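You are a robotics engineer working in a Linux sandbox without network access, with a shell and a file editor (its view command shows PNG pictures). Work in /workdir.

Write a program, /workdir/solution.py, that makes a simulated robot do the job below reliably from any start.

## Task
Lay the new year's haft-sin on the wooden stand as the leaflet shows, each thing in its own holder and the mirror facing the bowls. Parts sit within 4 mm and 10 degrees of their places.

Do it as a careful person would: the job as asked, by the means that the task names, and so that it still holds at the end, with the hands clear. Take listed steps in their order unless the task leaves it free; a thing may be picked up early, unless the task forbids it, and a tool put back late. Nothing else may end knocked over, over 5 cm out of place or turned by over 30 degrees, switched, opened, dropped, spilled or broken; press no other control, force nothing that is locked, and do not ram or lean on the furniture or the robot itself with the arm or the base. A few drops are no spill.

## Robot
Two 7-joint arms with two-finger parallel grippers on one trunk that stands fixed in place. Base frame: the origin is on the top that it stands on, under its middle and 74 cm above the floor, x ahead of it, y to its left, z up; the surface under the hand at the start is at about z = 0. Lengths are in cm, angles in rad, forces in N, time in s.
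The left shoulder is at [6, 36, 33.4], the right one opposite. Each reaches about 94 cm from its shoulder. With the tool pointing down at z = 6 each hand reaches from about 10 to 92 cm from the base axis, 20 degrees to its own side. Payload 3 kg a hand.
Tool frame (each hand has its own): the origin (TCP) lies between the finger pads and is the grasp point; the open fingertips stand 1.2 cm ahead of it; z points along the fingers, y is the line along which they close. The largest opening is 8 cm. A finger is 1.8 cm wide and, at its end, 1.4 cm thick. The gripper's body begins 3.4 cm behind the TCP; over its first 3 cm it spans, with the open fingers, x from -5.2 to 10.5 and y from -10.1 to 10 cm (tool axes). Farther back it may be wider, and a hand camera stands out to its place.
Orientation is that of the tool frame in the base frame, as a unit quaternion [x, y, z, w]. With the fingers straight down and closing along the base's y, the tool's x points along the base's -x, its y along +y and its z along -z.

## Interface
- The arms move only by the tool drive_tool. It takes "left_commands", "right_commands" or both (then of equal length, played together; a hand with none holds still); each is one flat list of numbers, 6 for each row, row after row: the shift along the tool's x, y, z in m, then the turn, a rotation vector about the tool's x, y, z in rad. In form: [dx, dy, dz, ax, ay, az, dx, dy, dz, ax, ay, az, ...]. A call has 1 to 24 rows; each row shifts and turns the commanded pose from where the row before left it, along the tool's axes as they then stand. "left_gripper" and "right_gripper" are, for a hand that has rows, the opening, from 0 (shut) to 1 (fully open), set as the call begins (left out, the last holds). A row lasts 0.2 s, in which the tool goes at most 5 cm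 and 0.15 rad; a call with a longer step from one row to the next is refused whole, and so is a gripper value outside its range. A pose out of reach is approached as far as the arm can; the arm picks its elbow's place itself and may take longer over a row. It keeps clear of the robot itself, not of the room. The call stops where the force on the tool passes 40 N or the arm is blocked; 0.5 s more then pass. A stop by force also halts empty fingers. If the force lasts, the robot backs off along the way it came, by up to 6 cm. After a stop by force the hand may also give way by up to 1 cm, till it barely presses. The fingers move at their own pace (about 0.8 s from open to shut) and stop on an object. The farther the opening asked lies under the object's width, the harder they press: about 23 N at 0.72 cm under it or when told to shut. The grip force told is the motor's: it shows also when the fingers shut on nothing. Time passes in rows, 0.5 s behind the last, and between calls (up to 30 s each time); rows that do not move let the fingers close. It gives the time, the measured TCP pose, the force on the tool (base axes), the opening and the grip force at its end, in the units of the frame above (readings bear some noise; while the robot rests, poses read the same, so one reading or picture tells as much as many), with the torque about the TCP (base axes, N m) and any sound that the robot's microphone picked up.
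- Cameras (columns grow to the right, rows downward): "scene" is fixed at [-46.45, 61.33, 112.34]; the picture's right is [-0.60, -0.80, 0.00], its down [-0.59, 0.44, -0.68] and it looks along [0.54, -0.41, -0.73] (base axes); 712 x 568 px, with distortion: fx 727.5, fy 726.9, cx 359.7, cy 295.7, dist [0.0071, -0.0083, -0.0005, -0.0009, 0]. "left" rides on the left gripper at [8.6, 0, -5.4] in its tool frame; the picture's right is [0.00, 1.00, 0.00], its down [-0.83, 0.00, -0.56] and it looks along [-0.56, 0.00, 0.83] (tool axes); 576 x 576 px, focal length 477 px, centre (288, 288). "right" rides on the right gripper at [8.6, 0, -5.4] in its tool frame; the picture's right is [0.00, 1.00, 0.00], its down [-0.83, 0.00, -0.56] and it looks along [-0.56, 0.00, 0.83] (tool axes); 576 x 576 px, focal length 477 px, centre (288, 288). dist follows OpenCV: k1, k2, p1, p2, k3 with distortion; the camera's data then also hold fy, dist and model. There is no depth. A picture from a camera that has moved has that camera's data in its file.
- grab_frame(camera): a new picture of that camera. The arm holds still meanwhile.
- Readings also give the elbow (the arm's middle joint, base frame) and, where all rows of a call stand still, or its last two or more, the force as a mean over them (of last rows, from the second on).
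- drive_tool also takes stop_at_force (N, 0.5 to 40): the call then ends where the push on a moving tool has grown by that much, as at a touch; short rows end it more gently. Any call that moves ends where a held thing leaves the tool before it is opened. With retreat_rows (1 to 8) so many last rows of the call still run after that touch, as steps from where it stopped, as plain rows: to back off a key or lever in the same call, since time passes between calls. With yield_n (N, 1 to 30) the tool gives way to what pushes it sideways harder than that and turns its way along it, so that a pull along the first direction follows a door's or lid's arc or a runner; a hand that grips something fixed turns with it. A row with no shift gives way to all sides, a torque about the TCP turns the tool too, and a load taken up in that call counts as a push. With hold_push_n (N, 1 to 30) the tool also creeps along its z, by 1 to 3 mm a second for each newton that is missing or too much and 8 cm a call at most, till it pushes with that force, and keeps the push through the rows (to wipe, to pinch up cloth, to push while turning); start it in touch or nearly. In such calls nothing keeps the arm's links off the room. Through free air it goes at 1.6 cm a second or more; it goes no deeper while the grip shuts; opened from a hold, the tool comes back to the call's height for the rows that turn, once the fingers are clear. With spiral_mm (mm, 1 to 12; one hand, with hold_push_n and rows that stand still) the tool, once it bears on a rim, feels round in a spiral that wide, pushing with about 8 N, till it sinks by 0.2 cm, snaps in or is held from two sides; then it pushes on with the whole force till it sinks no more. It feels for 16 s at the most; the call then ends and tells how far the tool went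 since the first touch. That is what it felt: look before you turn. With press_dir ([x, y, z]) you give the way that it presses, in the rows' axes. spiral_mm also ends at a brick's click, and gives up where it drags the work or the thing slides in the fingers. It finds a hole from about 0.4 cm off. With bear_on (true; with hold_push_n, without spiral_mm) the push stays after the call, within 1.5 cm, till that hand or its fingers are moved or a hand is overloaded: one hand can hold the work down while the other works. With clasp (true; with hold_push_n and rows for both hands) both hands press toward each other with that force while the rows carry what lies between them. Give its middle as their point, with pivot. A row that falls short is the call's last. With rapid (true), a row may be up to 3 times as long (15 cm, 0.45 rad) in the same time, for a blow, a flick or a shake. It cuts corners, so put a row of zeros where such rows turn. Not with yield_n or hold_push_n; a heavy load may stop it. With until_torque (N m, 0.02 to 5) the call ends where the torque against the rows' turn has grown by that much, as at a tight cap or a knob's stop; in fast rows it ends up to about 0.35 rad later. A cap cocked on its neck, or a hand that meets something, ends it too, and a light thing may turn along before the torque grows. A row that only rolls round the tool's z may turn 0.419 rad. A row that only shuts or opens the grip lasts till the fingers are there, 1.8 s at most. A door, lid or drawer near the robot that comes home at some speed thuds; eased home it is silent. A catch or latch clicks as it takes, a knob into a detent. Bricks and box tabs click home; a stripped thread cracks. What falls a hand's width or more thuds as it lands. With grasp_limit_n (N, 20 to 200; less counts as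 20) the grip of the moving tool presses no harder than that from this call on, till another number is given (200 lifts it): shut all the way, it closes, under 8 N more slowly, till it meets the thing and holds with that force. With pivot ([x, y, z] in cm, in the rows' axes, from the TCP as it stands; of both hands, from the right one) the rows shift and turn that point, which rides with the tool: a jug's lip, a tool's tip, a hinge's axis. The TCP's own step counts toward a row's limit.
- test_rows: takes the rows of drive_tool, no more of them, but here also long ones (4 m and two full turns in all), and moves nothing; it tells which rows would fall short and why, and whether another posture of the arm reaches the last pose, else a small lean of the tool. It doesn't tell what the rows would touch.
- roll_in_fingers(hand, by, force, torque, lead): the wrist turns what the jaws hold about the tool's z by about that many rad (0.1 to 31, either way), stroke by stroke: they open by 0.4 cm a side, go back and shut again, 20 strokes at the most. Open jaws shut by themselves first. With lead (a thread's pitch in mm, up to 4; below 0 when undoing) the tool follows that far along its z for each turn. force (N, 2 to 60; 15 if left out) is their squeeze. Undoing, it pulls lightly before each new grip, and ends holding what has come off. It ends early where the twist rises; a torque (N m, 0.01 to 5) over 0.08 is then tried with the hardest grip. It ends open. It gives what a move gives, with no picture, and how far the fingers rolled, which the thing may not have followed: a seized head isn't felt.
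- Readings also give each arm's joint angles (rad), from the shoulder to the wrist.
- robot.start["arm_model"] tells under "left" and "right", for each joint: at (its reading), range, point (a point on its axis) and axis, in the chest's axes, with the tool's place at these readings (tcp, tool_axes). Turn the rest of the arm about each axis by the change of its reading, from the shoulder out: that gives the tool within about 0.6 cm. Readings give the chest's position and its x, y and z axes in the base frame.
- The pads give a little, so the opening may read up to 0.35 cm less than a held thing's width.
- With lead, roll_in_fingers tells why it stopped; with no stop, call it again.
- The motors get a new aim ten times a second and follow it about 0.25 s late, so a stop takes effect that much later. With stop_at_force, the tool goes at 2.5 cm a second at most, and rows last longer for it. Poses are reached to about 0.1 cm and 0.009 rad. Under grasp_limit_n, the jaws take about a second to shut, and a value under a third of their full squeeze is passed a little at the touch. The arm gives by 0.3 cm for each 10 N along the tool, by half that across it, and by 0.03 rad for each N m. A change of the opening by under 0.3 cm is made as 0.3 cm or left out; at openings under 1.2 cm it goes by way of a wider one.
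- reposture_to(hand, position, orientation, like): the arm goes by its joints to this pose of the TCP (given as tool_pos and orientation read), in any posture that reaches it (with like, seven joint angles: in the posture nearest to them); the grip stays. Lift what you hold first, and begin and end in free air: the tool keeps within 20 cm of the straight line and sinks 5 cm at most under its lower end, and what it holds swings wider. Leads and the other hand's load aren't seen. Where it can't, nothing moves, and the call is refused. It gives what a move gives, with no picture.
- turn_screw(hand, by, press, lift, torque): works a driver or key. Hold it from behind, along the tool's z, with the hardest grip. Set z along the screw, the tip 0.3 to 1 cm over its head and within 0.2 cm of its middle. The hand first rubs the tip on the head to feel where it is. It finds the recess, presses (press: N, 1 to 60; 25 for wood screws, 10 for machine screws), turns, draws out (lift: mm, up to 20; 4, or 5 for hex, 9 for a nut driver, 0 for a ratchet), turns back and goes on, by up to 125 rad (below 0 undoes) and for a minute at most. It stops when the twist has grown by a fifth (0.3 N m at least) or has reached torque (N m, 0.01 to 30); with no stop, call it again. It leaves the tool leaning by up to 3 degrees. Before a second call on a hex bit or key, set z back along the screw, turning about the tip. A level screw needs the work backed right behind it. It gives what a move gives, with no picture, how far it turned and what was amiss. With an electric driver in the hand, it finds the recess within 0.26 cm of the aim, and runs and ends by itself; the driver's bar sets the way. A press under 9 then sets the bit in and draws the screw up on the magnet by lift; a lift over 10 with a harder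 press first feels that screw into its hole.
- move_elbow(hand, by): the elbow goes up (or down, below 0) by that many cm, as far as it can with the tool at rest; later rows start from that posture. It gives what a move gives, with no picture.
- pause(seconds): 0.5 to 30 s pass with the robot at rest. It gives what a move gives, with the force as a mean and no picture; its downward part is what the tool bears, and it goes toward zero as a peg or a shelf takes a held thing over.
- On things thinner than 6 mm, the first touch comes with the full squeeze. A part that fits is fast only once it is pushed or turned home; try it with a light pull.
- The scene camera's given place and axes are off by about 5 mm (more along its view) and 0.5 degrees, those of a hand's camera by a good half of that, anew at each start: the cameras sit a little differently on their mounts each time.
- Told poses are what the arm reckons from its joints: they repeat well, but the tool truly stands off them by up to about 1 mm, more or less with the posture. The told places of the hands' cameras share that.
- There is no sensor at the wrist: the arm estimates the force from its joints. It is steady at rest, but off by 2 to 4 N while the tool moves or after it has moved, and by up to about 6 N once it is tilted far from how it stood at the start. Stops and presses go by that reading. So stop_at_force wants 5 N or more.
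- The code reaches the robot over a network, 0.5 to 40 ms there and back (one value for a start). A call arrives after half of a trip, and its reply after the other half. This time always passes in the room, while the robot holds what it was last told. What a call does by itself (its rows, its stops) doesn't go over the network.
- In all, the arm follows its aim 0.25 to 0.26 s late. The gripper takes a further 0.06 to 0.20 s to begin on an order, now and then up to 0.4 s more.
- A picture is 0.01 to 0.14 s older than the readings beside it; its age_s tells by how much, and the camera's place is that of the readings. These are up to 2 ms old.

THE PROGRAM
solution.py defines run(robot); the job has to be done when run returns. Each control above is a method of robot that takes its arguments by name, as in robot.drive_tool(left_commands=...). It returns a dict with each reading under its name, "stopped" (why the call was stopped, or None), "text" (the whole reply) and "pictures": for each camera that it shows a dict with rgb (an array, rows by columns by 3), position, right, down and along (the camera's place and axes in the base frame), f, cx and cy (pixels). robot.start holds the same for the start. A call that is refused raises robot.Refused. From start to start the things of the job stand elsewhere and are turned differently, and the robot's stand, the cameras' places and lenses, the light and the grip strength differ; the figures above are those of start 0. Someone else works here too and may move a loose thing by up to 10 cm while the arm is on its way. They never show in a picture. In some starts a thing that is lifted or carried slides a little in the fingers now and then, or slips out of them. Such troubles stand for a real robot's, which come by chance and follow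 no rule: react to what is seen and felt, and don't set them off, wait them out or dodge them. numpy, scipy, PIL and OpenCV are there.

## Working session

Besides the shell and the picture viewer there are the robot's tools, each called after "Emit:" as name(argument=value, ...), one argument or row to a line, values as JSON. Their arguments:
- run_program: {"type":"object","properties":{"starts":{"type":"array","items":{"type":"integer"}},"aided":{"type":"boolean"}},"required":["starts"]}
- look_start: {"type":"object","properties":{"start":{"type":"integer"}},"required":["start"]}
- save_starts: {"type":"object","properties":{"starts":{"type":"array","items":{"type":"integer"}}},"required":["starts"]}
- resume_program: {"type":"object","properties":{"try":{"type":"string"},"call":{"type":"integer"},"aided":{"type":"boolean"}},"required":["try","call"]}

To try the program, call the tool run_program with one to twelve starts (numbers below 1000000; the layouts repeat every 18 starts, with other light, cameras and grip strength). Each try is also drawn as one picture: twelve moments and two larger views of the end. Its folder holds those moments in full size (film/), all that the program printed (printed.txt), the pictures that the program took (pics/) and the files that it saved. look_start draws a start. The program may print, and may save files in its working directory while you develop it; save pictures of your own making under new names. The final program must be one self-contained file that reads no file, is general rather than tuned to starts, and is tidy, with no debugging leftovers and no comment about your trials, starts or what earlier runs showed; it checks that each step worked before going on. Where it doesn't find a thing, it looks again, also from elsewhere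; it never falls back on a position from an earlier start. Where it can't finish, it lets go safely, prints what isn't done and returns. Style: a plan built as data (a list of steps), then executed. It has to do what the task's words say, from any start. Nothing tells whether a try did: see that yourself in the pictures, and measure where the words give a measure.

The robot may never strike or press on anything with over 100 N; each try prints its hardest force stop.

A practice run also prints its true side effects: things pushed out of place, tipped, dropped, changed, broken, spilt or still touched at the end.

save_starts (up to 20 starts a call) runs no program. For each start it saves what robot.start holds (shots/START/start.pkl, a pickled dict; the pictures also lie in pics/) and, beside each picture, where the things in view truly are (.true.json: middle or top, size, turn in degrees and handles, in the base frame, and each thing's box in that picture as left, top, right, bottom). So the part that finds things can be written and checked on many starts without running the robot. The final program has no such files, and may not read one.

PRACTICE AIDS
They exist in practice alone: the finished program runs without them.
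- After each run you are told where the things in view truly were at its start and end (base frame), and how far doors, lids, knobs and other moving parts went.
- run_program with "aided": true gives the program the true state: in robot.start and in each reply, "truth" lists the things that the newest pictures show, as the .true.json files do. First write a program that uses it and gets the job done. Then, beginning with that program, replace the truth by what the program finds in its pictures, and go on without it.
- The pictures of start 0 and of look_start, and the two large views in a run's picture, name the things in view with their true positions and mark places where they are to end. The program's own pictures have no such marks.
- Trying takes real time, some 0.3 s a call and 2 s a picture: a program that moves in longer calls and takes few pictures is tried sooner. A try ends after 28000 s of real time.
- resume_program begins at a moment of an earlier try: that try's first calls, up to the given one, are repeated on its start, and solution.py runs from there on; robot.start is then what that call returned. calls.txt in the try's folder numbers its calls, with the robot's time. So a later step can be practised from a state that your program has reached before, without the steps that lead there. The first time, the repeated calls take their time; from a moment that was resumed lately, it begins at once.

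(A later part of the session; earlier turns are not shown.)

View /workdir/runs/002_start1/pics/000_scene.png

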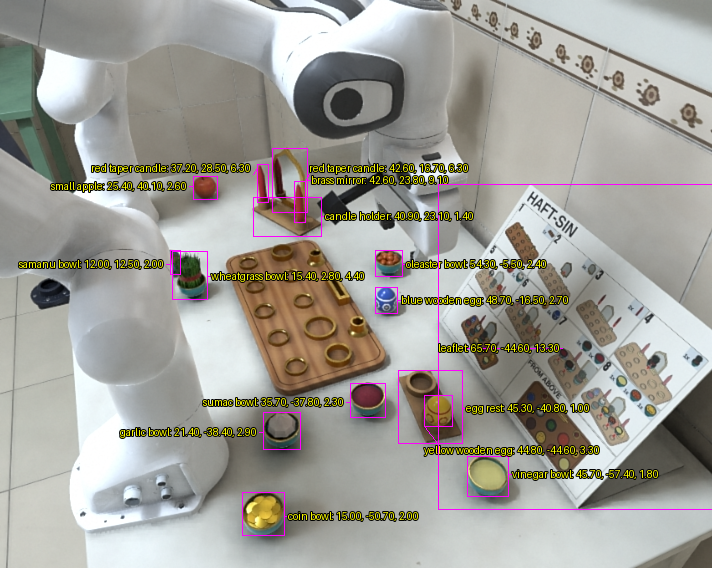

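```bash
cd /workdir; mkdir -p dev; cat > dev/mont.py <<'E'
import pickle, numpy as np, cv2, json
for k in range(3):
    ims=[]
    for s in range(k*6,k*6+6):
        d=pickle.load(open(f'shots/{s}/start.pkl','rb'))
        im=d['pictures']['scene']['rgb'][:,:,::-1].copy()
        p=d['pictures']['scene']
        print(s,im.shape,p['position'],p['f'],d['left_tool_pos'],d['right_tool_pos'],d['left_orientation'],d['right_orientation'],d['chest position'], d['pictures']['left']['f'], d['pictures']['left']['rgb'].shape)
        im=cv2.resize(im,(712,568))
        cv2.putText(im,str(s),(10,30),0,1,(0,255,255),2)
        ims.append(im)
    cv2.imwrite(f'dev/m{k}.png',np.vstack([np.hstack(ims[:3]),np.hstack(ims[3:])]))
E
python3 dev/mont.py
python3 - <<'E'
import json
for s in range(18):
    t=json.load(open(f'/workdir/shots/{s}/pics/000_scene.true.json'))['things']
    print('---',s)
    for x in t: print('  ',x['name'],x['centre'],x['size'],x['yaw'],x['tilt'],x['foot_top_z'], 'box' in x)
E
```

```text
0 (568, 712, 3) [-46.45  61.33 112.34] 727.5 [50.24, 37.47, 30.06] [67.29, -12.17, 33.19] [-0.001, 1.0, 0.0, 0.0] [0.0, 1.0, 0.0, 0.0] [0.0, -0.0, 33.4] 477.4 (576, 576, 3)
1 (568, 712, 3) [ 10.02 -95.65  76.51] 596.0 [59.6, 5.59, 26.95] [40.07, -38.39, 33.11] [0.0, 1.0, 0.0, 0.001] [0.0, 1.0, 0.0, 0.0] [0.0, 0.01, 33.41] 477.4 (576, 576, 3)
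2 (568, 712, 3) [  2.    -1.56 121.95] 518.0 [45.02, 48.45, 28.61] [69.45, -36.0, 28.59] [0.0, 1.0, 0.0, 0.0] [0.0, 1.0, 0.0, 0.0] [0.03, -0.01, 33.41] 477.4 (576, 576, 3)
3 (568, 712, 3) [-8.99  2.51 90.02] 293.1 [44.46, 52.58, 24.5] [53.18, 8.32, 29.44] [0.0, 1.0, 0.001, 0.002] [0.001, 1.0, 0.0, 0.0] [-0.0, -0.0, 33.41] 477.4 (576, 576, 3)
4 (568, 712, 3) [-56.63  74.46  46.49] 622.3 [47.62, 47.54, 27.42] [48.45, -2.79, 26.35] [0.0, 1.0, 0.0, 0.001] [0.0, 1.0, 0.0, 0.0] [0.01, 0.02, 33.39] 477.4 (576, 576, 3)
5 (568, 712, 3) [ -9.88 -20.62 157.39] 765.5 [46.62, 48.34, 31.1] [48.49, 0.78, 24.02] [0.0, 1.0, 0.0, 0.0] [0.0, 1.0, 0.0, 0.0] [-0.02, -0.0, 33.39] 477.4 (576, 576, 3)
6 (568, 712, 3) [ -5.26   2.65 112.13] 665.8 [47.31, 51.55, 26.84] [64.47, 0.85, 30.77] [0.0, 1.0, 0.0, 0.0] [0.0, 1.0, 0.0, 0.0] [0.0, -0.02, 33.39] 477.4 (576, 576, 3)
7 (568, 712, 3) [ 8.19 93.97 40.41] 694.0 [50.96, 43.8, 28.26] [61.59, -1.9, 30.65] [-0.002, 1.0, 0.0, 0.0] [0.0, 1.0, 0.0, 0.0] [-0.01, -0.01, 33.4] 477.4 (576, 576, 3)
8 (568, 712, 3) [ -9.57 -39.94 152.55] 713.7 [64.19, -8.74, 24.9] [38.85, -49.88, 27.82] [0.0, 1.0, -0.001, 0.0] [0.0, 1.0, -0.001, 0.001] [0.01, 0.01, 33.4] 477.4 (576, 576, 3)
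9 (568, 712, 3) [-10.22   2.21  88.75] 385.1 [36.89, 56.13, 27.03] [52.38, 6.25, 24.47] [0.001, 1.0, 0.0, 0.0] [0.0, 1.0, 0.0, 0.0] [-0.01, -0.01, 33.43] 477.4 (576, 576, 3)
10 (568, 712, 3) [  8.89 -90.7   76.95] 600.6 [47.79, 20.94, 33.57] [67.02, -16.07, 28.45] [0.0, 1.0, 0.0, 0.0] [0.0, 1.0, 0.0, 0.0] [-0.0, -0.0, 33.39] 477.4 (576, 576, 3)
11 (568, 712, 3) [  1.86   6.03 108.95] 648.1 [54.49, 12.8, 31.3] [51.72, -37.58, 31.28] [0.0, 1.0, 0.0, 0.0] [0.0, 1.0, 0.0, 0.0] [0.0, -0.01, 33.39] 477.4 (576, 576, 3)
12 (568, 712, 3) [-11.75  -2.62 113.28] 692.0 [54.42, 11.98, 31.75] [51.75, -35.69, 26.57] [0.003, 1.0, 0.0, 0.001] [0.001, 1.0, 0.0, 0.0] [-0.01, -0.01, 33.41] 477.4 (576, 576, 3)
13 (568, 712, 3) [ 16.58 -75.19  69.95] 685.8 [43.41, 47.79, 34.98] [48.39, 3.32, 24.98] [0.001, 1.0, 0.0, 0.0] [0.0, 1.0, 0.0, 0.0] [-0.0, -0.01, 33.38] 477.4 (576, 576, 3)
14 (568, 712, 3) [-13.51  14.44 109.69] 696.3 [42.15, 48.15, 34.94] [53.1, 7.36, 31.88] [0.0, 1.0, 0.0, 0.0] [-0.003, 1.0, -0.001, 0.001] [-0.0, -0.01, 33.4] 477.4 (576, 576, 3)
15 (568, 712, 3) [-45.82 -83.57 111.85] 785.9 [56.93, 33.96, 34.58] [55.28, -13.56, 25.76] [0.0, 1.0, 0.0, 0.0] [0.0, 1.0, 0.0, 0.0] [0.01, 0.01, 33.41] 477.4 (576, 576, 3)
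16 (568, 712, 3) [ 19.   -82.98  72.01] 554.9 [59.2, 19.64, 28.38] [61.45, -20.92, 29.8] [0.0, 1.0, 0.001, 0.0] [0.001, 1.0, 0.0, 0.0] [0.01, 0.01, 33.39] 477.4 (576, 576, 3)
17 (568, 712, 3) [-17.15 -40.8  145.67] 720.2 [59.1, 2.0, 24.23] [51.75, -40.73, 28.31] [0.0, 1.0, 0.0, 0.0] [-0.001, 1.0, 0.0, 0.001] [-0.01, -0.01, 33.38] 477.4 (576, 576, 3)
--- 0
   sumac bowl [16.3, -22.8, 2.3] [5.6, 5.6, 4.5] -127.0 0 [0.0, 4.5] True
   samanu bowl [30.3, 47.8, 2.0] [5.6, 5.6, 3.9] -42.0 0 [0.0, 3.9] True
   coin bowl [23.1, -37.1, 2.0] [5.6, 5.6, 4.0] 31.0 0 [0.0, 4.1] True
   oleaster bowl [53.4, 34.6, 2.4] [5.6, 5.6, 4.7] -94.0 0 [0.0, 4.7] True
   vinegar bowl [12.2, 6.7, 1.8] [5.6, 5.6, 3.6] 22.0 0 [0.0, 3.6] True
   garlic bowl [28.0, -18.9, 2.9] [5.6, 5.6, 5.7] -2.0 0 [0.0, 5.7] True
   wheatgrass bowl [56.0, 17.1, 4.4] [5.6, 5.6, 8.8] 66.0 0 [0.0, 8.8] True
   small apple [17.6, 51.6, 2.6] [5.7, 5.4, 5.2] 153.0 0 [0.0, 5.2] True
   brass mirror [43.4, 42.4, 9.1] [10.4, 0.8, 16.6] -100.0 0 [0.8, 17.4] True
   red taper candle [41.6, 49.4, 6.3] [1.8, 1.8, 11.0] -100.0 0 [0.8, 11.8] True
   blue wooden egg [40.5, -33.9, 2.7] [4.3, 4.1, 5.5] 58.0 0 [0.0, 5.5] True
   red taper candle [39.3, 36.6, 6.3] [1.8, 1.8, 11.0] -100.0 0 [0.8, 11.8] True
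   yellow wooden egg [30.4, -29.0, 2.7] [4.3, 4.1, 5.5] 10.0 0 [0.0, 5.5] True
   leaflet [61.2, -17.0, 13.3] [42.0, 19.3, 26.5] -81.0 0 [0.0, 26.5] True
   candle holder [41.6, 42.7, 1.4] [17.0, 7.0, 2.8] -100.0 0 [0.0, 2.8] True
   egg rest [43.0, -21.5, 1.0] [14.0, 6.0, 1.9] -90.0 0 [0.0, 1.9] True
--- 1
   sumac bowl [35.7, -37.8, 2.3] [5.6, 5.6, 4.5] 8.0 0 [0.0, 4.5] True
   samanu bowl [12.0, 12.5, 2.0] [5.6, 5.6, 3.9] 138.0 0 [0.0, 3.9] True
   coin bowl [15.0, -50.7, 2.0] [5.6, 5.6, 4.0] 41.0 0 [0.0, 4.1] True
   oleaster bowl [54.3, -5.5, 2.4] [5.6, 5.6, 4.7] 155.0 0 [0.0, 4.7] True
   vinegar bowl [45.7, -57.4, 1.8] [5.6, 5.6, 3.6] 76.0 0 [0.0, 3.6] True
   garlic bowl [21.4, -38.4, 2.9] [5.6, 5.6, 5.7] -179.0 0 [0.0, 5.7] True
   wheatgrass bowl [15.4, 2.8, 4.4] [5.6, 5.6, 8.8] 23.0 0 [0.0, 8.8] True
   small apple [25.4, 40.1, 2.6] [5.7, 5.4, 5.2] -170.0 0 [0.0, 5.2] True
   brass mirror [42.6, 23.8, 9.1] [10.4, 0.8, 16.6] -65.0 0 [0.8, 17.4] True
   red taper candle [37.2, 28.5, 6.3] [1.8, 1.8, 11.0] -65.0 0 [0.8, 11.8] True
   blue wooden egg [48.7, -16.5, 2.7] [4.3, 4.1, 5.5] 69.0 0 [0.0, 5.5] True
   red taper candle [42.6, 16.7, 6.3] [1.8, 1.8, 11.0] -65.0 0 [0.8, 11.8] True
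   yellow wooden egg [44.8, -44.6, 3.3] [4.3, 4.1, 5.5] -97.0 0 [0.6, 6.1] True
   egg rest [45.3, -40.8, 1.0] [14.0, 6.0, 1.9] -97.0 0 [0.0, 1.9] True
   leaflet [65.7, -44.6, 13.3] [42.0, 19.3, 26.5] -91.0 0 [0.0, 26.5] True
   candle holder [40.9, 23.1, 1.4] [17.0, 7.0, 2.8] -65.0 0 [0.0, 2.8] True
--- 2
   sumac bowl [10.4, -13.2, 2.3] [5.6, 5.6, 4.5] 91.0 0 [0.0, 4.5] True
   samanu bowl [50.0, 27.9, 2.0] [5.6, 5.6, 3.9] -50.0 0 [0.0, 3.9] True
   coin bowl [44.0, -37.0, 2.0] [5.6, 5.6, 4.0] 57.0 0 [0.0, 4.1] True
   oleaster bowl [22.8, 40.2, 2.4] [5.6, 5.6, 4.7] -146.0 0 [0.0, 4.7] True
   vinegar bowl [31.2, -36.3, 1.8] [5.6, 5.6, 3.6] 39.0 0 [0.0, 3.6] True
   garlic bowl [6.5, -22.9, 2.9] [5.6, 5.6, 5.7] 175.0 0 [0.0, 5.7] True
   wheatgrass bowl [52.4, 9.4, 4.4] [5.6, 5.6, 8.8] -26.0 0 [0.0, 8.8] True
   small apple [25.3, 54.8, 2.6] [5.7, 5.4, 5.2] 14.0 0 [0.0, 5.2] True
   brass mirror [46.1, 44.8, 9.1] [10.4, 0.8, 16.6] -89.0 0 [0.8, 17.4] True
   red taper candle [42.9, 51.2, 6.3] [1.8, 1.8, 11.0] -89.0 0 [0.8, 11.8] True
   blue wooden egg [28.2, -17.2, 2.7] [4.3, 4.1, 5.5] -30.0 0 [0.0, 5.5] True
   red taper candle [43.2, 38.2, 6.3] [1.8, 1.8, 11.0] -89.0 0 [0.8, 11.8] True
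   yellow wooden egg [33.0, -25.2, 2.7] [4.3, 4.1, 5.5] 92.0 0 [0.0, 5.5] True
   leaflet [65.3, -25.4, 13.3] [42.0, 19.3, 26.5] -86.0 0 [0.0, 26.5] True
   candle holder [44.3, 44.7, 1.4] [17.0, 7.0, 2.8] -89.0 0 [0.0, 2.8] True
   egg rest [43.0, -21.5, 1.0] [14.0, 6.0, 1.9] -90.0 0 [0.0, 1.9] True
--- 3
   sumac bowl [19.3, -23.6, 2.3] [5.6, 5.6, 4.5] -63.0 0 [0.0, 4.5] True
   samanu bowl [55.6, 26.2, 2.0] [5.6, 5.6, 3.9] 176.0 0 [0.0, 3.9] True
   coin bowl [13.4, 3.5, 2.0] [5.6, 5.6, 4.0] -150.0 0 [0.0, 4.1] True
   oleaster bowl [43.3, 71.7, 2.4] [5.6, 5.6, 4.7] 78.0 0 [0.0, 4.7] True
   vinegar bowl [16.2, 17.2, 1.8] [5.6, 5.6, 3.6] 44.0 0 [0.0, 3.6] True
   garlic bowl [41.7, -24.0, 2.9] [5.6, 5.6, 5.7] 132.0 0 [0.0, 5.7] True
   wheatgrass bowl [67.7, 48.0, 4.4] [5.6, 5.6, 8.8] -144.0 0 [0.0, 8.8] True
   brass mirror [42.3, 52.5, 9.1] [10.4, 0.8, 16.6] -105.0 0 [0.8, 17.4] True
   red taper candle [41.0, 59.6, 6.3] [1.8, 1.8, 11.0] -105.0 0 [0.8, 11.8] True
   blue wooden egg [23.1, -6.9, 2.7] [4.3, 4.1, 5.5] -33.0 0 [0.0, 5.5] True
   red taper candle [37.7, 47.0, 6.3] [1.8, 1.8, 11.0] -105.0 0 [0.8, 11.8] True
   yellow wooden egg [49.0, -8.6, 2.7] [4.3, 4.1, 5.5] 70.0 0 [0.0, 5.5] True
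   candle holder [40.5, 53.0, 1.4] [17.0, 7.0, 2.8] -105.0 0 [0.0, 2.8] True
   leaflet [65.1, -8.1, 13.3] [42.0, 19.3, 26.5] -86.0 0 [0.0, 26.5] True
   egg rest [43.0, -11.5, 1.0] [14.0, 6.0, 1.9] -90.0 0 [0.0, 1.9] True
   wooden stand [33.2, 20.0, 2.1] [41.0, 20.4, 4.2] -90.0 0 [0.0, 4.2] True
--- 4
   sumac bowl [29.5, -18.7, 2.3] [5.6, 5.6, 4.5] -83.0 0 [0.0, 4.5] True
   samanu bowl [26.2, 43.5, 2.0] [5.6, 5.6, 3.9] 97.0 0 [0.0, 3.9] True
   coin bowl [8.7, -18.2, 2.0] [5.6, 5.6, 4.0] 58.0 0 [0.0, 4.1] True
   oleaster bowl [12.8, 13.2, 2.4] [5.6, 5.6, 4.7] -57.0 0 [0.0, 4.7] True
   vinegar bowl [42.3, -36.9, 1.8] [5.6, 5.6, 3.6] 118.0 0 [0.0, 3.6] True
   garlic bowl [30.6, -31.2, 2.9] [5.6, 5.6, 5.7] -15.0 0 [0.0, 5.7] True
   wheatgrass bowl [58.2, 27.9, 4.4] [5.6, 5.6, 8.8] 138.0 0 [0.0, 8.8] True
   small apple [41.0, 62.2, 2.6] [5.7, 5.4, 5.2] -171.0 0 [0.0, 5.2] True
   brass mirror [43.5, 43.4, 9.1] [10.4, 0.8, 16.6] -84.0 0 [0.8, 17.4] True
   red taper candle [39.8, 49.6, 6.3] [1.8, 1.8, 11.0] -84.0 0 [0.8, 11.8] True
   blue wooden egg [54.1, 2.1, 2.7] [4.3, 4.1, 5.5] -15.0 0 [0.0, 5.5] False
   red taper candle [41.1, 36.7, 6.3] [1.8, 1.8, 11.0] -84.0 0 [0.8, 11.8] True
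   yellow wooden egg [17.4, -11.5, 2.7] [4.3, 4.1, 5.5] -145.0 0 [0.0, 5.5] True
   candle holder [41.7, 43.3, 1.4] [17.0, 7.0, 2.8] -84.0 0 [0.0, 2.8] True
   wooden stand [33.2, 10.0, 2.1] [41.0, 20.4, 4.2] -90.0 0 [0.0, 4.2] True
   egg rest [43.0, -21.5, 1.0] [14.0, 6.0, 1.9] -90.0 0 [0.0, 1.9] True
--- 5
   sumac bowl [10.1, -8.9, 2.3] [5.6, 5.6, 4.5] -145.0 0 [0.0, 4.5] True
   samanu bowl [36.7, 24.8, 2.0] [5.6, 5.6, 3.9] 44.0 0 [0.0, 3.9] True
   coin bowl [30.5, -45.8, 2.0] [5.6, 5.6, 4.0] 70.0 0 [0.0, 4.1] True
   oleaster bowl [13.5, 19.2, 2.4] [5.6, 5.6, 4.7] 95.0 0 [0.0, 4.7] True
   vinegar bowl [8.7, -20.7, 1.8] [5.6, 5.6, 3.6] -32.0 0 [0.0, 3.6] True
   wheatgrass bowl [25.6, 38.7, 4.4] [5.6, 5.6, 8.8] -18.0 0 [0.0, 8.8] True
   small apple [35.1, 38.7, 2.6] [5.7, 5.4, 5.2] -112.0 0 [0.0, 5.2] True
   brass mirror [51.6, 27.9, 9.1] [10.4, 0.8, 16.6] -123.0 0 [0.8, 17.4] True
   red taper candle [52.6, 35.0, 6.3] [1.8, 1.8, 11.0] -123.0 0 [0.8, 11.8] True
   blue wooden egg [48.7, -52.7, 2.7] [4.3, 4.1, 5.5] -124.0 0 [0.0, 5.5] True
   red taper candle [45.6, 24.0, 6.3] [1.8, 1.8, 11.0] -123.0 0 [0.8, 11.8] True
   yellow wooden egg [52.6, -10.7, 2.7] [4.3, 4.1, 5.5] -152.0 0 [0.0, 5.5] False
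   wooden stand [33.2, -5.0, 2.1] [41.0, 20.4, 4.2] -90.0 0 [0.0, 4.2] True
   candle holder [50.1, 28.8, 1.4] [17.0, 7.0, 2.8] -123.0 0 [0.0, 2.8] True
--- 6
   sumac bowl [23.5, -18.1, 2.3] [5.6, 5.6, 4.5] 86.0 0 [0.0, 4.5] True
   coin bowl [35.0, -38.4, 2.0] [5.6, 5.6, 4.0] -109.0 0 [0.0, 4.1] True
   oleaster bowl [26.9, 38.0, 2.4] [5.6, 5.6, 4.7] -167.0 0 [0.0, 4.7] True
   vinegar bowl [32.0, -16.4, 1.8] [5.6, 5.6, 3.6] -103.0 0 [0.0, 3.6] True
   garlic bowl [12.8, -12.2, 2.9] [5.6, 5.6, 5.7] -100.0 0 [0.0, 5.7] True
   small apple [53.4, 27.4, 2.6] [5.7, 5.4, 5.2] -4.0 0 [0.0, 5.2] True
   brass mirror [41.1, 41.7, 9.1] [10.4, 0.8, 16.6] -80.0 0 [0.8, 17.4] True
   red taper candle [37.0, 47.6, 6.3] [1.8, 1.8, 11.0] -80.0 0 [0.8, 11.8] True
   blue wooden egg [11.0, 1.1, 2.7] [4.3, 4.1, 5.5] 117.0 0 [0.0, 5.5] True
   red taper candle [39.3, 34.8, 6.3] [1.8, 1.8, 11.0] -80.0 0 [0.8, 11.8] True
   yellow wooden egg [21.6, -33.8, 2.7] [4.3, 4.1, 5.5] 114.0 0 [0.0, 5.5] True
   leaflet [62.5, -15.0, 13.3] [42.0, 19.3, 26.5] -81.0 0 [0.0, 26.5] True
   candle holder [39.3, 41.4, 1.4] [17.0, 7.0, 2.8] -80.0 0 [0.0, 2.8] True
   egg rest [43.0, -21.5, 1.0] [14.0, 6.0, 1.9] -90.0 0 [0.0, 1.9] True
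   wooden stand [33.2, 10.0, 2.1] [41.0, 20.4, 4.2] -90.0 0 [0.0, 4.2] True
--- 7
   sumac bowl [30.3, -22.2, 2.3] [5.6, 5.6, 4.5] 42.0 0 [0.0, 4.5] True
   coin bowl [22.6, -35.3, 2.0] [5.6, 5.6, 4.0] -67.0 0 [0.0, 4.1] True
   oleaster bowl [63.9, 37.3, 2.4] [5.6, 5.6, 4.7] -26.0 0 [0.0, 4.7] True
   vinegar bowl [15.1, 2.4, 1.8] [5.6, 5.6, 3.6] -96.0 0 [0.0, 3.6] True
   garlic bowl [34.6, -32.1, 2.9] [5.6, 5.6, 5.7] -91.0 0 [0.0, 5.7] True
   wheatgrass bowl [26.8, 38.9, 4.4] [5.6, 5.6, 8.8] 168.0 0 [0.0, 8.8] True
   small apple [18.3, 45.8, 2.6] [5.7, 5.4, 5.2] -68.0 0 [0.0, 5.2] True
   brass mirror [44.9, 35.9, 9.1] [10.4, 0.8, 16.6] -88.0 0 [0.8, 17.4] True
   red taper candle [41.6, 42.3, 6.3] [1.8, 1.8, 11.0] -88.0 0 [0.8, 11.8] True
   red taper candle [42.2, 29.3, 6.3] [1.8, 1.8, 11.0] -88.0 0 [0.8, 11.8] True
   yellow wooden egg [48.1, -18.9, 2.7] [4.3, 4.1, 5.5] -83.0 0 [0.0, 5.5] True
   leaflet [64.1, -20.7, 13.3] [42.0, 19.3, 26.5] -94.0 0 [0.0, 26.5] True
   candle holder [43.1, 35.8, 1.4] [17.0, 7.0, 2.8] -88.0 0 [0.0, 2.8] True
   wooden stand [33.2, 5.0, 2.1] [41.0, 20.4, 4.2] -90.0 0 [0.0, 4.2] True
   egg rest [43.0, -26.5, 1.0] [14.0, 6.0, 1.9] -90.0 0 [0.0, 1.9] True
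--- 8
   sumac bowl [15.5, -67.3, 2.3] [5.6, 5.6, 4.5] 118.0 0 [0.0, 4.5] True
   samanu bowl [24.1, 25.6, 2.0] [5.6, 5.6, 3.9] -133.0 0 [0.0, 3.9] True
   coin bowl [30.7, -69.8, 2.0] [5.6, 5.6, 4.0] -56.0 0 [0.0, 4.1] True
   oleaster bowl [15.1, 11.9, 2.4] [5.6, 5.6, 4.7] -169.0 0 [0.0, 4.7] True
   vinegar bowl [50.1, -37.2, 1.8] [5.6, 5.6, 3.6] 76.0 0 [0.0, 3.6] False
   garlic bowl [21.5, -52.1, 2.9] [5.6, 5.6, 5.7] 41.0 0 [0.0, 5.7] True
   wheatgrass bowl [65.5, -6.4, 4.4] [5.6, 5.6, 8.8] 50.0 0 [0.0, 8.8] True
   small apple [33.4, 14.6, 2.6] [5.7, 5.4, 5.2] 105.0 0 [0.0, 5.2] True
   brass mirror [44.1, 14.0, 9.1] [10.4, 0.8, 16.6] -87.0 0 [0.8, 17.4] True
   red taper candle [40.7, 20.3, 6.3] [1.8, 1.8, 11.0] -87.0 0 [0.8, 11.8] True
   blue wooden egg [34.3, -45.6, 2.7] [4.3, 4.1, 5.5] 36.0 0 [0.0, 5.5] True
   red taper candle [41.4, 7.3, 6.3] [1.8, 1.8, 11.0] -87.0 0 [0.8, 11.8] True
   yellow wooden egg [50.9, -47.3, 2.7] [4.3, 4.1, 5.5] -96.0 0 [0.0, 5.5] False
   egg rest [43.0, -51.5, 1.0] [14.0, 6.0, 1.9] -90.0 0 [0.0, 1.9] True
   leaflet [65.6, -45.1, 13.3] [42.0, 19.3, 26.5] -88.0 0 [0.0, 26.5] True
   candle holder [42.3, 13.9, 1.4] [17.0, 7.0, 2.8] -87.0 0 [0.0, 2.8] True
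--- 9
   sumac bowl [16.7, -9.6, 2.3] [5.6, 5.6, 4.5] 170.0 0 [0.0, 4.5] True
   samanu bowl [28.7, 41.4, 2.0] [5.6, 5.6, 3.9] -35.0 0 [0.0, 3.9] True
   coin bowl [32.5, -18.0, 2.0] [5.6, 5.6, 4.0] -67.0 0 [0.0, 4.1] True
   oleaster bowl [12.7, 16.0, 2.4] [5.6, 5.6, 4.7] -20.0 0 [0.0, 4.7] True
   vinegar bowl [14.5, 6.1, 1.8] [5.6, 5.6, 3.6] 105.0 0 [0.0, 3.6] True
   garlic bowl [50.8, 1.2, 2.9] [5.6, 5.6, 5.7] 166.0 0 [0.0, 5.7] True
   wheatgrass bowl [22.0, 59.3, 4.4] [5.6, 5.6, 8.8] -140.0 0 [0.0, 8.8] True
   small apple [37.7, 46.2, 2.6] [5.7, 5.4, 5.2] 165.0 0 [0.0, 5.2] True
   brass mirror [57.5, 42.4, 9.1] [10.4, 0.8, 16.6] -77.0 0 [0.8, 17.4] True
   red taper candle [53.1, 48.0, 6.3] [1.8, 1.8, 11.0] -77.0 0 [0.8, 11.8] True
   blue wooden egg [49.7, 20.5, 2.7] [4.3, 4.1, 5.5] -8.0 0 [0.0, 5.5] True
   red taper candle [56.0, 35.4, 6.3] [1.8, 1.8, 11.0] -77.0 0 [0.8, 11.8] True
   yellow wooden egg [2.7, -21.7, 2.7] [4.3, 4.1, 5.5] -156.0 0 [0.0, 5.5] True
   wooden stand [33.2, 10.0, 2.1] [41.0, 20.4, 4.2] -90.0 0 [0.0, 4.2] True
   candle holder [55.7, 42.0, 1.4] [17.0, 7.0, 2.8] -77.0 0 [0.0, 2.8] True
   egg rest [43.0, -21.5, 1.0] [14.0, 6.0, 1.9] -90.0 0 [0.0, 1.9] True
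--- 10
   sumac bowl [16.6, -23.4, 2.3] [5.6, 5.6, 4.5] -80.0 0 [0.0, 4.5] True
   coin bowl [40.7, -59.5, 2.0] [5.6, 5.6, 4.0] 96.0 0 [0.0, 4.1] True
   oleaster bowl [32.9, 43.5, 2.4] [5.6, 5.6, 4.7] -33.0 0 [0.0, 4.7] True
   garlic bowl [31.9, -56.2, 2.9] [5.6, 5.6, 5.7] 3.0 0 [0.0, 5.7] True
   wheatgrass bowl [22.0, 21.1, 4.4] [5.6, 5.6, 8.8] 6.0 0 [0.0, 8.8] True
   small apple [35.9, 29.4, 2.6] [5.7, 5.4, 5.2] 115.0 0 [0.0, 5.2] True
   brass mirror [54.3, 20.9, 9.1] [10.4, 0.8, 16.6] -73.0 0 [0.8, 17.4] True
   red taper candle [49.6, 26.3, 6.3] [1.8, 1.8, 11.0] -73.0 0 [0.8, 11.8] True
   blue wooden egg [49.1, -10.2, 2.7] [4.3, 4.1, 5.5] 2.0 0 [0.0, 5.5] True
   red taper candle [53.4, 13.9, 6.3] [1.8, 1.8, 11.0] -73.0 0 [0.8, 11.8] True
   yellow wooden egg [24.7, -41.4, 2.7] [4.3, 4.1, 5.5] -8.0 0 [0.0, 5.5] True
   leaflet [65.6, -40.6, 13.3] [42.0, 19.3, 26.5] -87.0 0 [0.0, 26.5] True
   candle holder [52.6, 20.4, 1.4] [17.0, 7.0, 2.8] -73.0 0 [0.0, 2.8] True
   wooden stand [33.2, -10.0, 2.1] [41.0, 20.4, 4.2] -90.0 0 [0.0, 4.2] True
   egg rest [43.0, -41.5, 1.0] [14.0, 6.0, 1.9] -90.0 0 [0.0, 1.9] True
--- 11
   sumac bowl [14.0, -19.7, 2.3] [5.6, 5.6, 4.5] -90.0 0 [0.0, 4.5] True
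   samanu bowl [13.5, 6.5, 2.0] [5.6, 5.6, 3.9] -18.0 0 [0.0, 3.9] True
   coin bowl [22.8, -48.4, 2.0] [5.6, 5.6, 4.0] -1.0 0 [0.0, 4.1] True
   oleaster bowl [15.9, -6.1, 2.4] [5.6, 5.6, 4.7] 30.0 0 [0.0, 4.7] True
   vinegar bowl [36.7, -65.5, 1.8] [5.6, 5.6, 3.6] 129.0 0 [0.0, 3.6] True
   garlic bowl [24.5, -59.7, 2.9] [5.6, 5.6, 5.7] -29.0 0 [0.0, 5.7] True
   wheatgrass bowl [28.5, 7.6, 4.4] [5.6, 5.6, 8.8] 47.0 0 [0.0, 8.8] True
   small apple [30.3, 19.2, 2.6] [5.7, 5.4, 5.2] -143.0 0 [0.0, 5.2] True
   brass mirror [49.1, 11.3, 9.1] [10.4, 0.8, 16.6] -84.0 0 [0.8, 17.4] True
   red taper candle [45.4, 17.4, 6.3] [1.8, 1.8, 11.0] -84.0 0 [0.8, 11.8] True
   blue wooden egg [49.6, -57.7, 2.7] [4.3, 4.1, 5.5] -33.0 0 [0.0, 5.5] True
   red taper candle [46.8, 4.5, 6.3] [1.8, 1.8, 11.0] -84.0 0 [0.8, 11.8] True
   yellow wooden egg [48.2, -25.7, 2.7] [4.3, 4.1, 5.5] -61.0 0 [0.0, 5.5] True
   leaflet [65.1, -39.0, 13.3] [42.0, 19.3, 26.5] -90.0 0 [0.0, 26.5] True
   candle holder [47.3, 11.1, 1.4] [17.0, 7.0, 2.8] -84.0 0 [0.0, 2.8] True
   egg rest [43.0, -51.5, 1.0] [14.0, 6.0, 1.9] -90.0 0 [0.0, 1.9] True
--- 12
   sumac bowl [32.4, -35.2, 2.3] [5.6, 5.6, 4.5] -35.0 0 [0.0, 4.5] True
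   samanu bowl [29.3, 29.1, 2.0] [5.6, 5.6, 3.9] -13.0 0 [0.0, 3.9] True
   coin bowl [38.7, -46.6, 2.0] [5.6, 5.6, 4.0] 133.0 0 [0.0, 4.1] True
   oleaster bowl [9.9, 8.1, 2.4] [5.6, 5.6, 4.7] 2.0 0 [0.0, 4.7] True
   garlic bowl [16.8, -20.5, 2.9] [5.6, 5.6, 5.7] 62.0 0 [0.0, 5.7] True
   wheatgrass bowl [10.1, -1.2, 4.4] [5.6, 5.6, 8.8] -75.0 0 [0.0, 8.8] True
   small apple [32.4, 43.1, 2.6] [5.7, 5.4, 5.2] -139.0 0 [0.0, 5.2] True
   brass mirror [55.1, 20.1, 9.1] [10.4, 0.8, 16.6] -111.0 0 [0.8, 17.4] True
   red taper candle [54.7, 27.3, 6.3] [1.8, 1.8, 11.0] -111.0 0 [0.8, 11.8] True
   blue wooden egg [28.1, -25.6, 2.7] [4.3, 4.1, 5.5] 16.0 0 [0.0, 5.5] True
   red taper candle [50.0, 15.2, 6.3] [1.8, 1.8, 11.0] -111.0 0 [0.8, 11.8] True
   yellow wooden egg [49.9, -21.3, 2.7] [4.3, 4.1, 5.5] 15.0 0 [0.0, 5.5] True
   leaflet [65.9, -22.5, 13.3] [42.0, 19.3, 26.5] -88.0 0 [0.0, 26.5] True
   egg rest [43.0, -31.5, 1.0] [14.0, 6.0, 1.9] -90.0 0 [0.0, 1.9] True
   candle holder [53.5, 20.8, 1.4] [17.0, 7.0, 2.8] -111.0 0 [0.0, 2.8] True
   wooden stand [33.2, 0.0, 2.1] [41.0, 20.4, 4.2] -90.0 0 [0.0, 4.2] True
--- 13
   sumac bowl [17.5, 3.5, 2.3] [5.6, 5.6, 4.5] 65.0 0 [0.0, 4.5] True
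   samanu bowl [15.0, 16.1, 2.0] [5.6, 5.6, 3.9] -126.0 0 [0.0, 3.9] True
   oleaster bowl [25.3, 35.6, 2.4] [5.6, 5.6, 4.7] -94.0 0 [0.0, 4.7] True
   vinegar bowl [30.4, -24.6, 1.8] [5.6, 5.6, 3.6] 15.0 0 [0.0, 3.6] True
   garlic bowl [14.3, -16.3, 2.9] [5.6, 5.6, 5.7] 106.0 0 [0.0, 5.7] True
   wheatgrass bowl [53.9, 24.9, 4.4] [5.6, 5.6, 8.8] -15.0 0 [0.0, 8.8] True
   small apple [25.0, 60.0, 2.6] [5.7, 5.4, 5.2] -156.0 0 [0.0, 5.2] True
   brass mirror [42.9, 44.9, 9.1] [10.4, 0.8, 16.6] -58.0 0 [0.8, 17.4] True
   red taper candle [36.8, 48.8, 6.3] [1.8, 1.8, 11.0] -58.0 0 [0.8, 11.8] True
   blue wooden egg [16.4, -5.8, 2.7] [4.3, 4.1, 5.5] 112.0 0 [0.0, 5.5] True
   red taper candle [43.8, 37.8, 6.3] [1.8, 1.8, 11.0] -58.0 0 [0.8, 11.8] True
   yellow wooden egg [49.2, -6.1, 2.7] [4.3, 4.1, 5.5] 167.0 0 [0.0, 5.5] True
   wooden stand [33.2, 10.0, 2.1] [41.0, 20.4, 4.2] -90.0 0 [0.0, 4.2] True
   leaflet [65.0, -17.9, 13.3] [42.0, 19.3, 26.5] -86.0 0 [0.0, 26.5] True
   candle holder [41.3, 43.9, 1.4] [17.0, 7.0, 2.8] -58.0 0 [0.0, 2.8] True
   egg rest [43.0, -21.5, 1.0] [14.0, 6.0, 1.9] -90.0 0 [0.0, 1.9] True
--- 14
   sumac bowl [14.3, 13.8, 2.3] [5.6, 5.6, 4.5] -78.0 0 [0.0, 4.5] True
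   samanu bowl [54.0, 43.1, 2.0] [5.6, 5.6, 3.9] 166.0 0 [0.0, 3.9] True
   coin bowl [14.4, -22.7, 2.0] [5.6, 5.6, 4.0] 147.0 0 [0.0, 4.1] True
   oleaster bowl [32.9, 31.3, 2.4] [5.6, 5.6, 4.7] 158.0 0 [0.0, 4.7] True
   vinegar bowl [30.2, -23.6, 1.8] [5.6, 5.6, 3.6] 41.0 0 [0.0, 3.6] True
   garlic bowl [17.4, -10.4, 2.9] [5.6, 5.6, 5.7] -121.0 0 [0.0, 5.7] True
   small apple [55.4, 17.4, 2.6] [5.7, 5.4, 5.2] 22.0 0 [0.0, 5.2] True
   brass mirror [44.6, 42.0, 9.1] [10.4, 0.8, 16.6] -87.0 0 [0.8, 17.4] True
   red taper candle [41.3, 48.3, 6.3] [1.8, 1.8, 11.0] -87.0 0 [0.8, 11.8] True
   blue wooden egg [48.8, -3.3, 2.7] [4.3, 4.1, 5.5] 13.0 0 [0.0, 5.5] True
   red taper candle [42.0, 35.3, 6.3] [1.8, 1.8, 11.0] -87.0 0 [0.8, 11.8] True
   yellow wooden egg [50.0, -28.3, 2.7] [4.3, 4.1, 5.5] 116.0 0 [0.0, 5.5] True
   candle holder [42.8, 41.9, 1.4] [17.0, 7.0, 2.8] -87.0 0 [0.0, 2.8] True
   wooden stand [33.2, 5.0, 2.1] [41.0, 20.4, 4.2] -90.0 0 [0.0, 4.2] True
   leaflet [64.6, -19.7, 13.3] [42.0, 19.3, 26.5] -88.0 0 [0.0, 26.5] True
--- 15
   sumac bowl [10.9, -21.0, 2.3] [5.6, 5.6, 4.5] 44.0 0 [0.0, 4.5] True
   samanu bowl [31.1, 35.7, 2.0] [5.6, 5.6, 3.9] -138.0 0 [0.0, 3.9] True
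   coin bowl [17.1, -45.8, 2.0] [5.6, 5.6, 4.0] -99.0 0 [0.0, 4.1] True
   oleaster bowl [11.4, 13.5, 2.4] [5.6, 5.6, 4.7] -44.0 0 [0.0, 4.7] True
   vinegar bowl [39.1, -57.7, 1.8] [5.6, 5.6, 3.6] 149.0 0 [0.0, 3.6] True
   garlic bowl [32.4, -46.4, 2.9] [5.6, 5.6, 5.7] 164.0 0 [0.0, 5.7] True
   wheatgrass bowl [48.7, 38.5, 4.4] [5.6, 5.6, 8.8] -36.0 0 [0.0, 8.8] True
   small apple [56.4, 14.5, 2.6] [5.7, 5.4, 5.2] 45.0 0 [0.0, 5.2] False
   brass mirror [43.2, 20.7, 9.1] [10.4, 0.8, 16.6] -103.0 0 [0.8, 17.4] True
   red taper candle [41.7, 27.7, 6.3] [1.8, 1.8, 11.0] -103.0 0 [0.8, 11.8] True
   blue wooden egg [48.9, -37.0, 2.7] [4.3, 4.1, 5.5] 50.0 0 [0.0, 5.5] True
   red taper candle [38.8, 15.1, 6.3] [1.8, 1.8, 11.0] -103.0 0 [0.8, 11.8] True
   yellow wooden egg [49.1, -24.1, 2.7] [4.3, 4.1, 5.5] -63.0 0 [0.0, 5.5] True
   leaflet [64.4, -33.7, 13.3] [42.0, 19.3, 26.5] -89.0 0 [0.0, 26.5] True
   wooden stand [33.2, -10.0, 2.1] [41.0, 20.4, 4.2] -90.0 0 [0.0, 4.2] True
   candle holder [41.4, 21.1, 1.4] [17.0, 7.0, 2.8] -103.0 0 [0.0, 2.8] True
--- 16
   sumac bowl [27.3, -45.6, 2.3] [5.6, 5.6, 4.5] -44.0 0 [0.0, 4.5] True
   samanu bowl [24.3, 36.9, 2.0] [5.6, 5.6, 3.9] -87.0 0 [0.0, 3.9] True
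   coin bowl [16.7, -15.2, 2.0] [5.6, 5.6, 4.0] 146.0 0 [0.0, 4.1] True
   oleaster bowl [21.1, 25.2, 2.4] [5.6, 5.6, 4.7] 93.0 0 [0.0, 4.7] True
   vinegar bowl [25.5, -30.1, 1.8] [5.6, 5.6, 3.6] 19.0 0 [0.0, 3.6] True
   garlic bowl [42.7, -47.4, 2.9] [5.6, 5.6, 5.7] 74.0 0 [0.0, 5.7] True
   wheatgrass bowl [64.3, 21.1, 4.4] [5.6, 5.6, 8.8] 115.0 0 [0.0, 8.8] True
   small apple [52.5, 8.1, 2.6] [5.7, 5.4, 5.2] -53.0 0 [0.0, 5.2] True
   brass mirror [44.9, 32.4, 9.1] [10.4, 0.8, 16.6] -92.0 0 [0.8, 17.4] True
   red taper candle [42.1, 39.0, 6.3] [1.8, 1.8, 11.0] -92.0 0 [0.8, 11.8] True
   blue wooden egg [48.3, -9.7, 2.7] [4.3, 4.1, 5.5] 154.0 0 [0.0, 5.5] True
   red taper candle [41.7, 26.0, 6.3] [1.8, 1.8, 11.0] -92.0 0 [0.8, 11.8] True
   yellow wooden egg [50.5, -43.2, 2.7] [4.3, 4.1, 5.5] 96.0 0 [0.0, 5.5] True
   leaflet [65.6, -28.5, 13.3] [42.0, 19.3, 26.5] -90.0 0 [0.0, 26.5] True
   candle holder [43.1, 32.4, 1.4] [17.0, 7.0, 2.8] -92.0 0 [0.0, 2.8] True
   egg rest [43.0, -31.5, 1.0] [14.0, 6.0, 1.9] -90.0 0 [0.0, 1.9] True
--- 17
   sumac bowl [17.9, -56.9, 2.3] [5.6, 5.6, 4.5] 54.0 0 [0.0, 4.5] True
   samanu bowl [29.2, 19.1, 2.0] [5.6, 5.6, 3.9] -112.0 0 [0.0, 3.9] True
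   coin bowl [26.3, -53.6, 2.0] [5.6, 5.6, 4.0] -179.0 0 [0.0, 4.1] True
   oleaster bowl [27.2, 31.7, 2.4] [5.6, 5.6, 4.7] 77.0 0 [0.0, 4.7] True
   wheatgrass bowl [11.2, 7.0, 4.4] [5.6, 5.6, 8.8] 28.0 0 [0.0, 8.8] True
   small apple [37.6, 41.5, 2.6] [5.7, 5.4, 5.2] 119.0 0 [0.0, 5.2] True
   brass mirror [52.5, 13.8, 9.1] [10.4, 0.8, 16.6] -96.0 0 [0.8, 17.4] True
   red taper candle [50.1, 20.6, 6.3] [1.8, 1.8, 11.0] -96.0 0 [0.8, 11.8] True
   blue wooden egg [50.1, -23.0, 2.7] [4.3, 4.1, 5.5] -8.0 0 [0.0, 5.5] True
   red taper candle [48.9, 7.7, 6.3] [1.8, 1.8, 11.0] -96.0 0 [0.8, 11.8] True
   yellow wooden egg [44.6, -54.0, 2.7] [4.3, 4.1, 5.5] -165.0 0 [0.0, 5.5] True
   leaflet [64.7, -36.9, 13.3] [42.0, 19.3, 26.5] -91.0 0 [0.0, 26.5] True
   candle holder [50.7, 14.0, 1.4] [17.0, 7.0, 2.8] -96.0 0 [0.0, 2.8] True
   egg rest [43.0, -41.5, 1.0] [14.0, 6.0, 1.9] -90.0 0 [0.0, 1.9] True
   wooden stand [33.2, -10.0, 2.1] [41.0, 20.4, 4.2] -90.0 0 [0.0, 4.2] True
```

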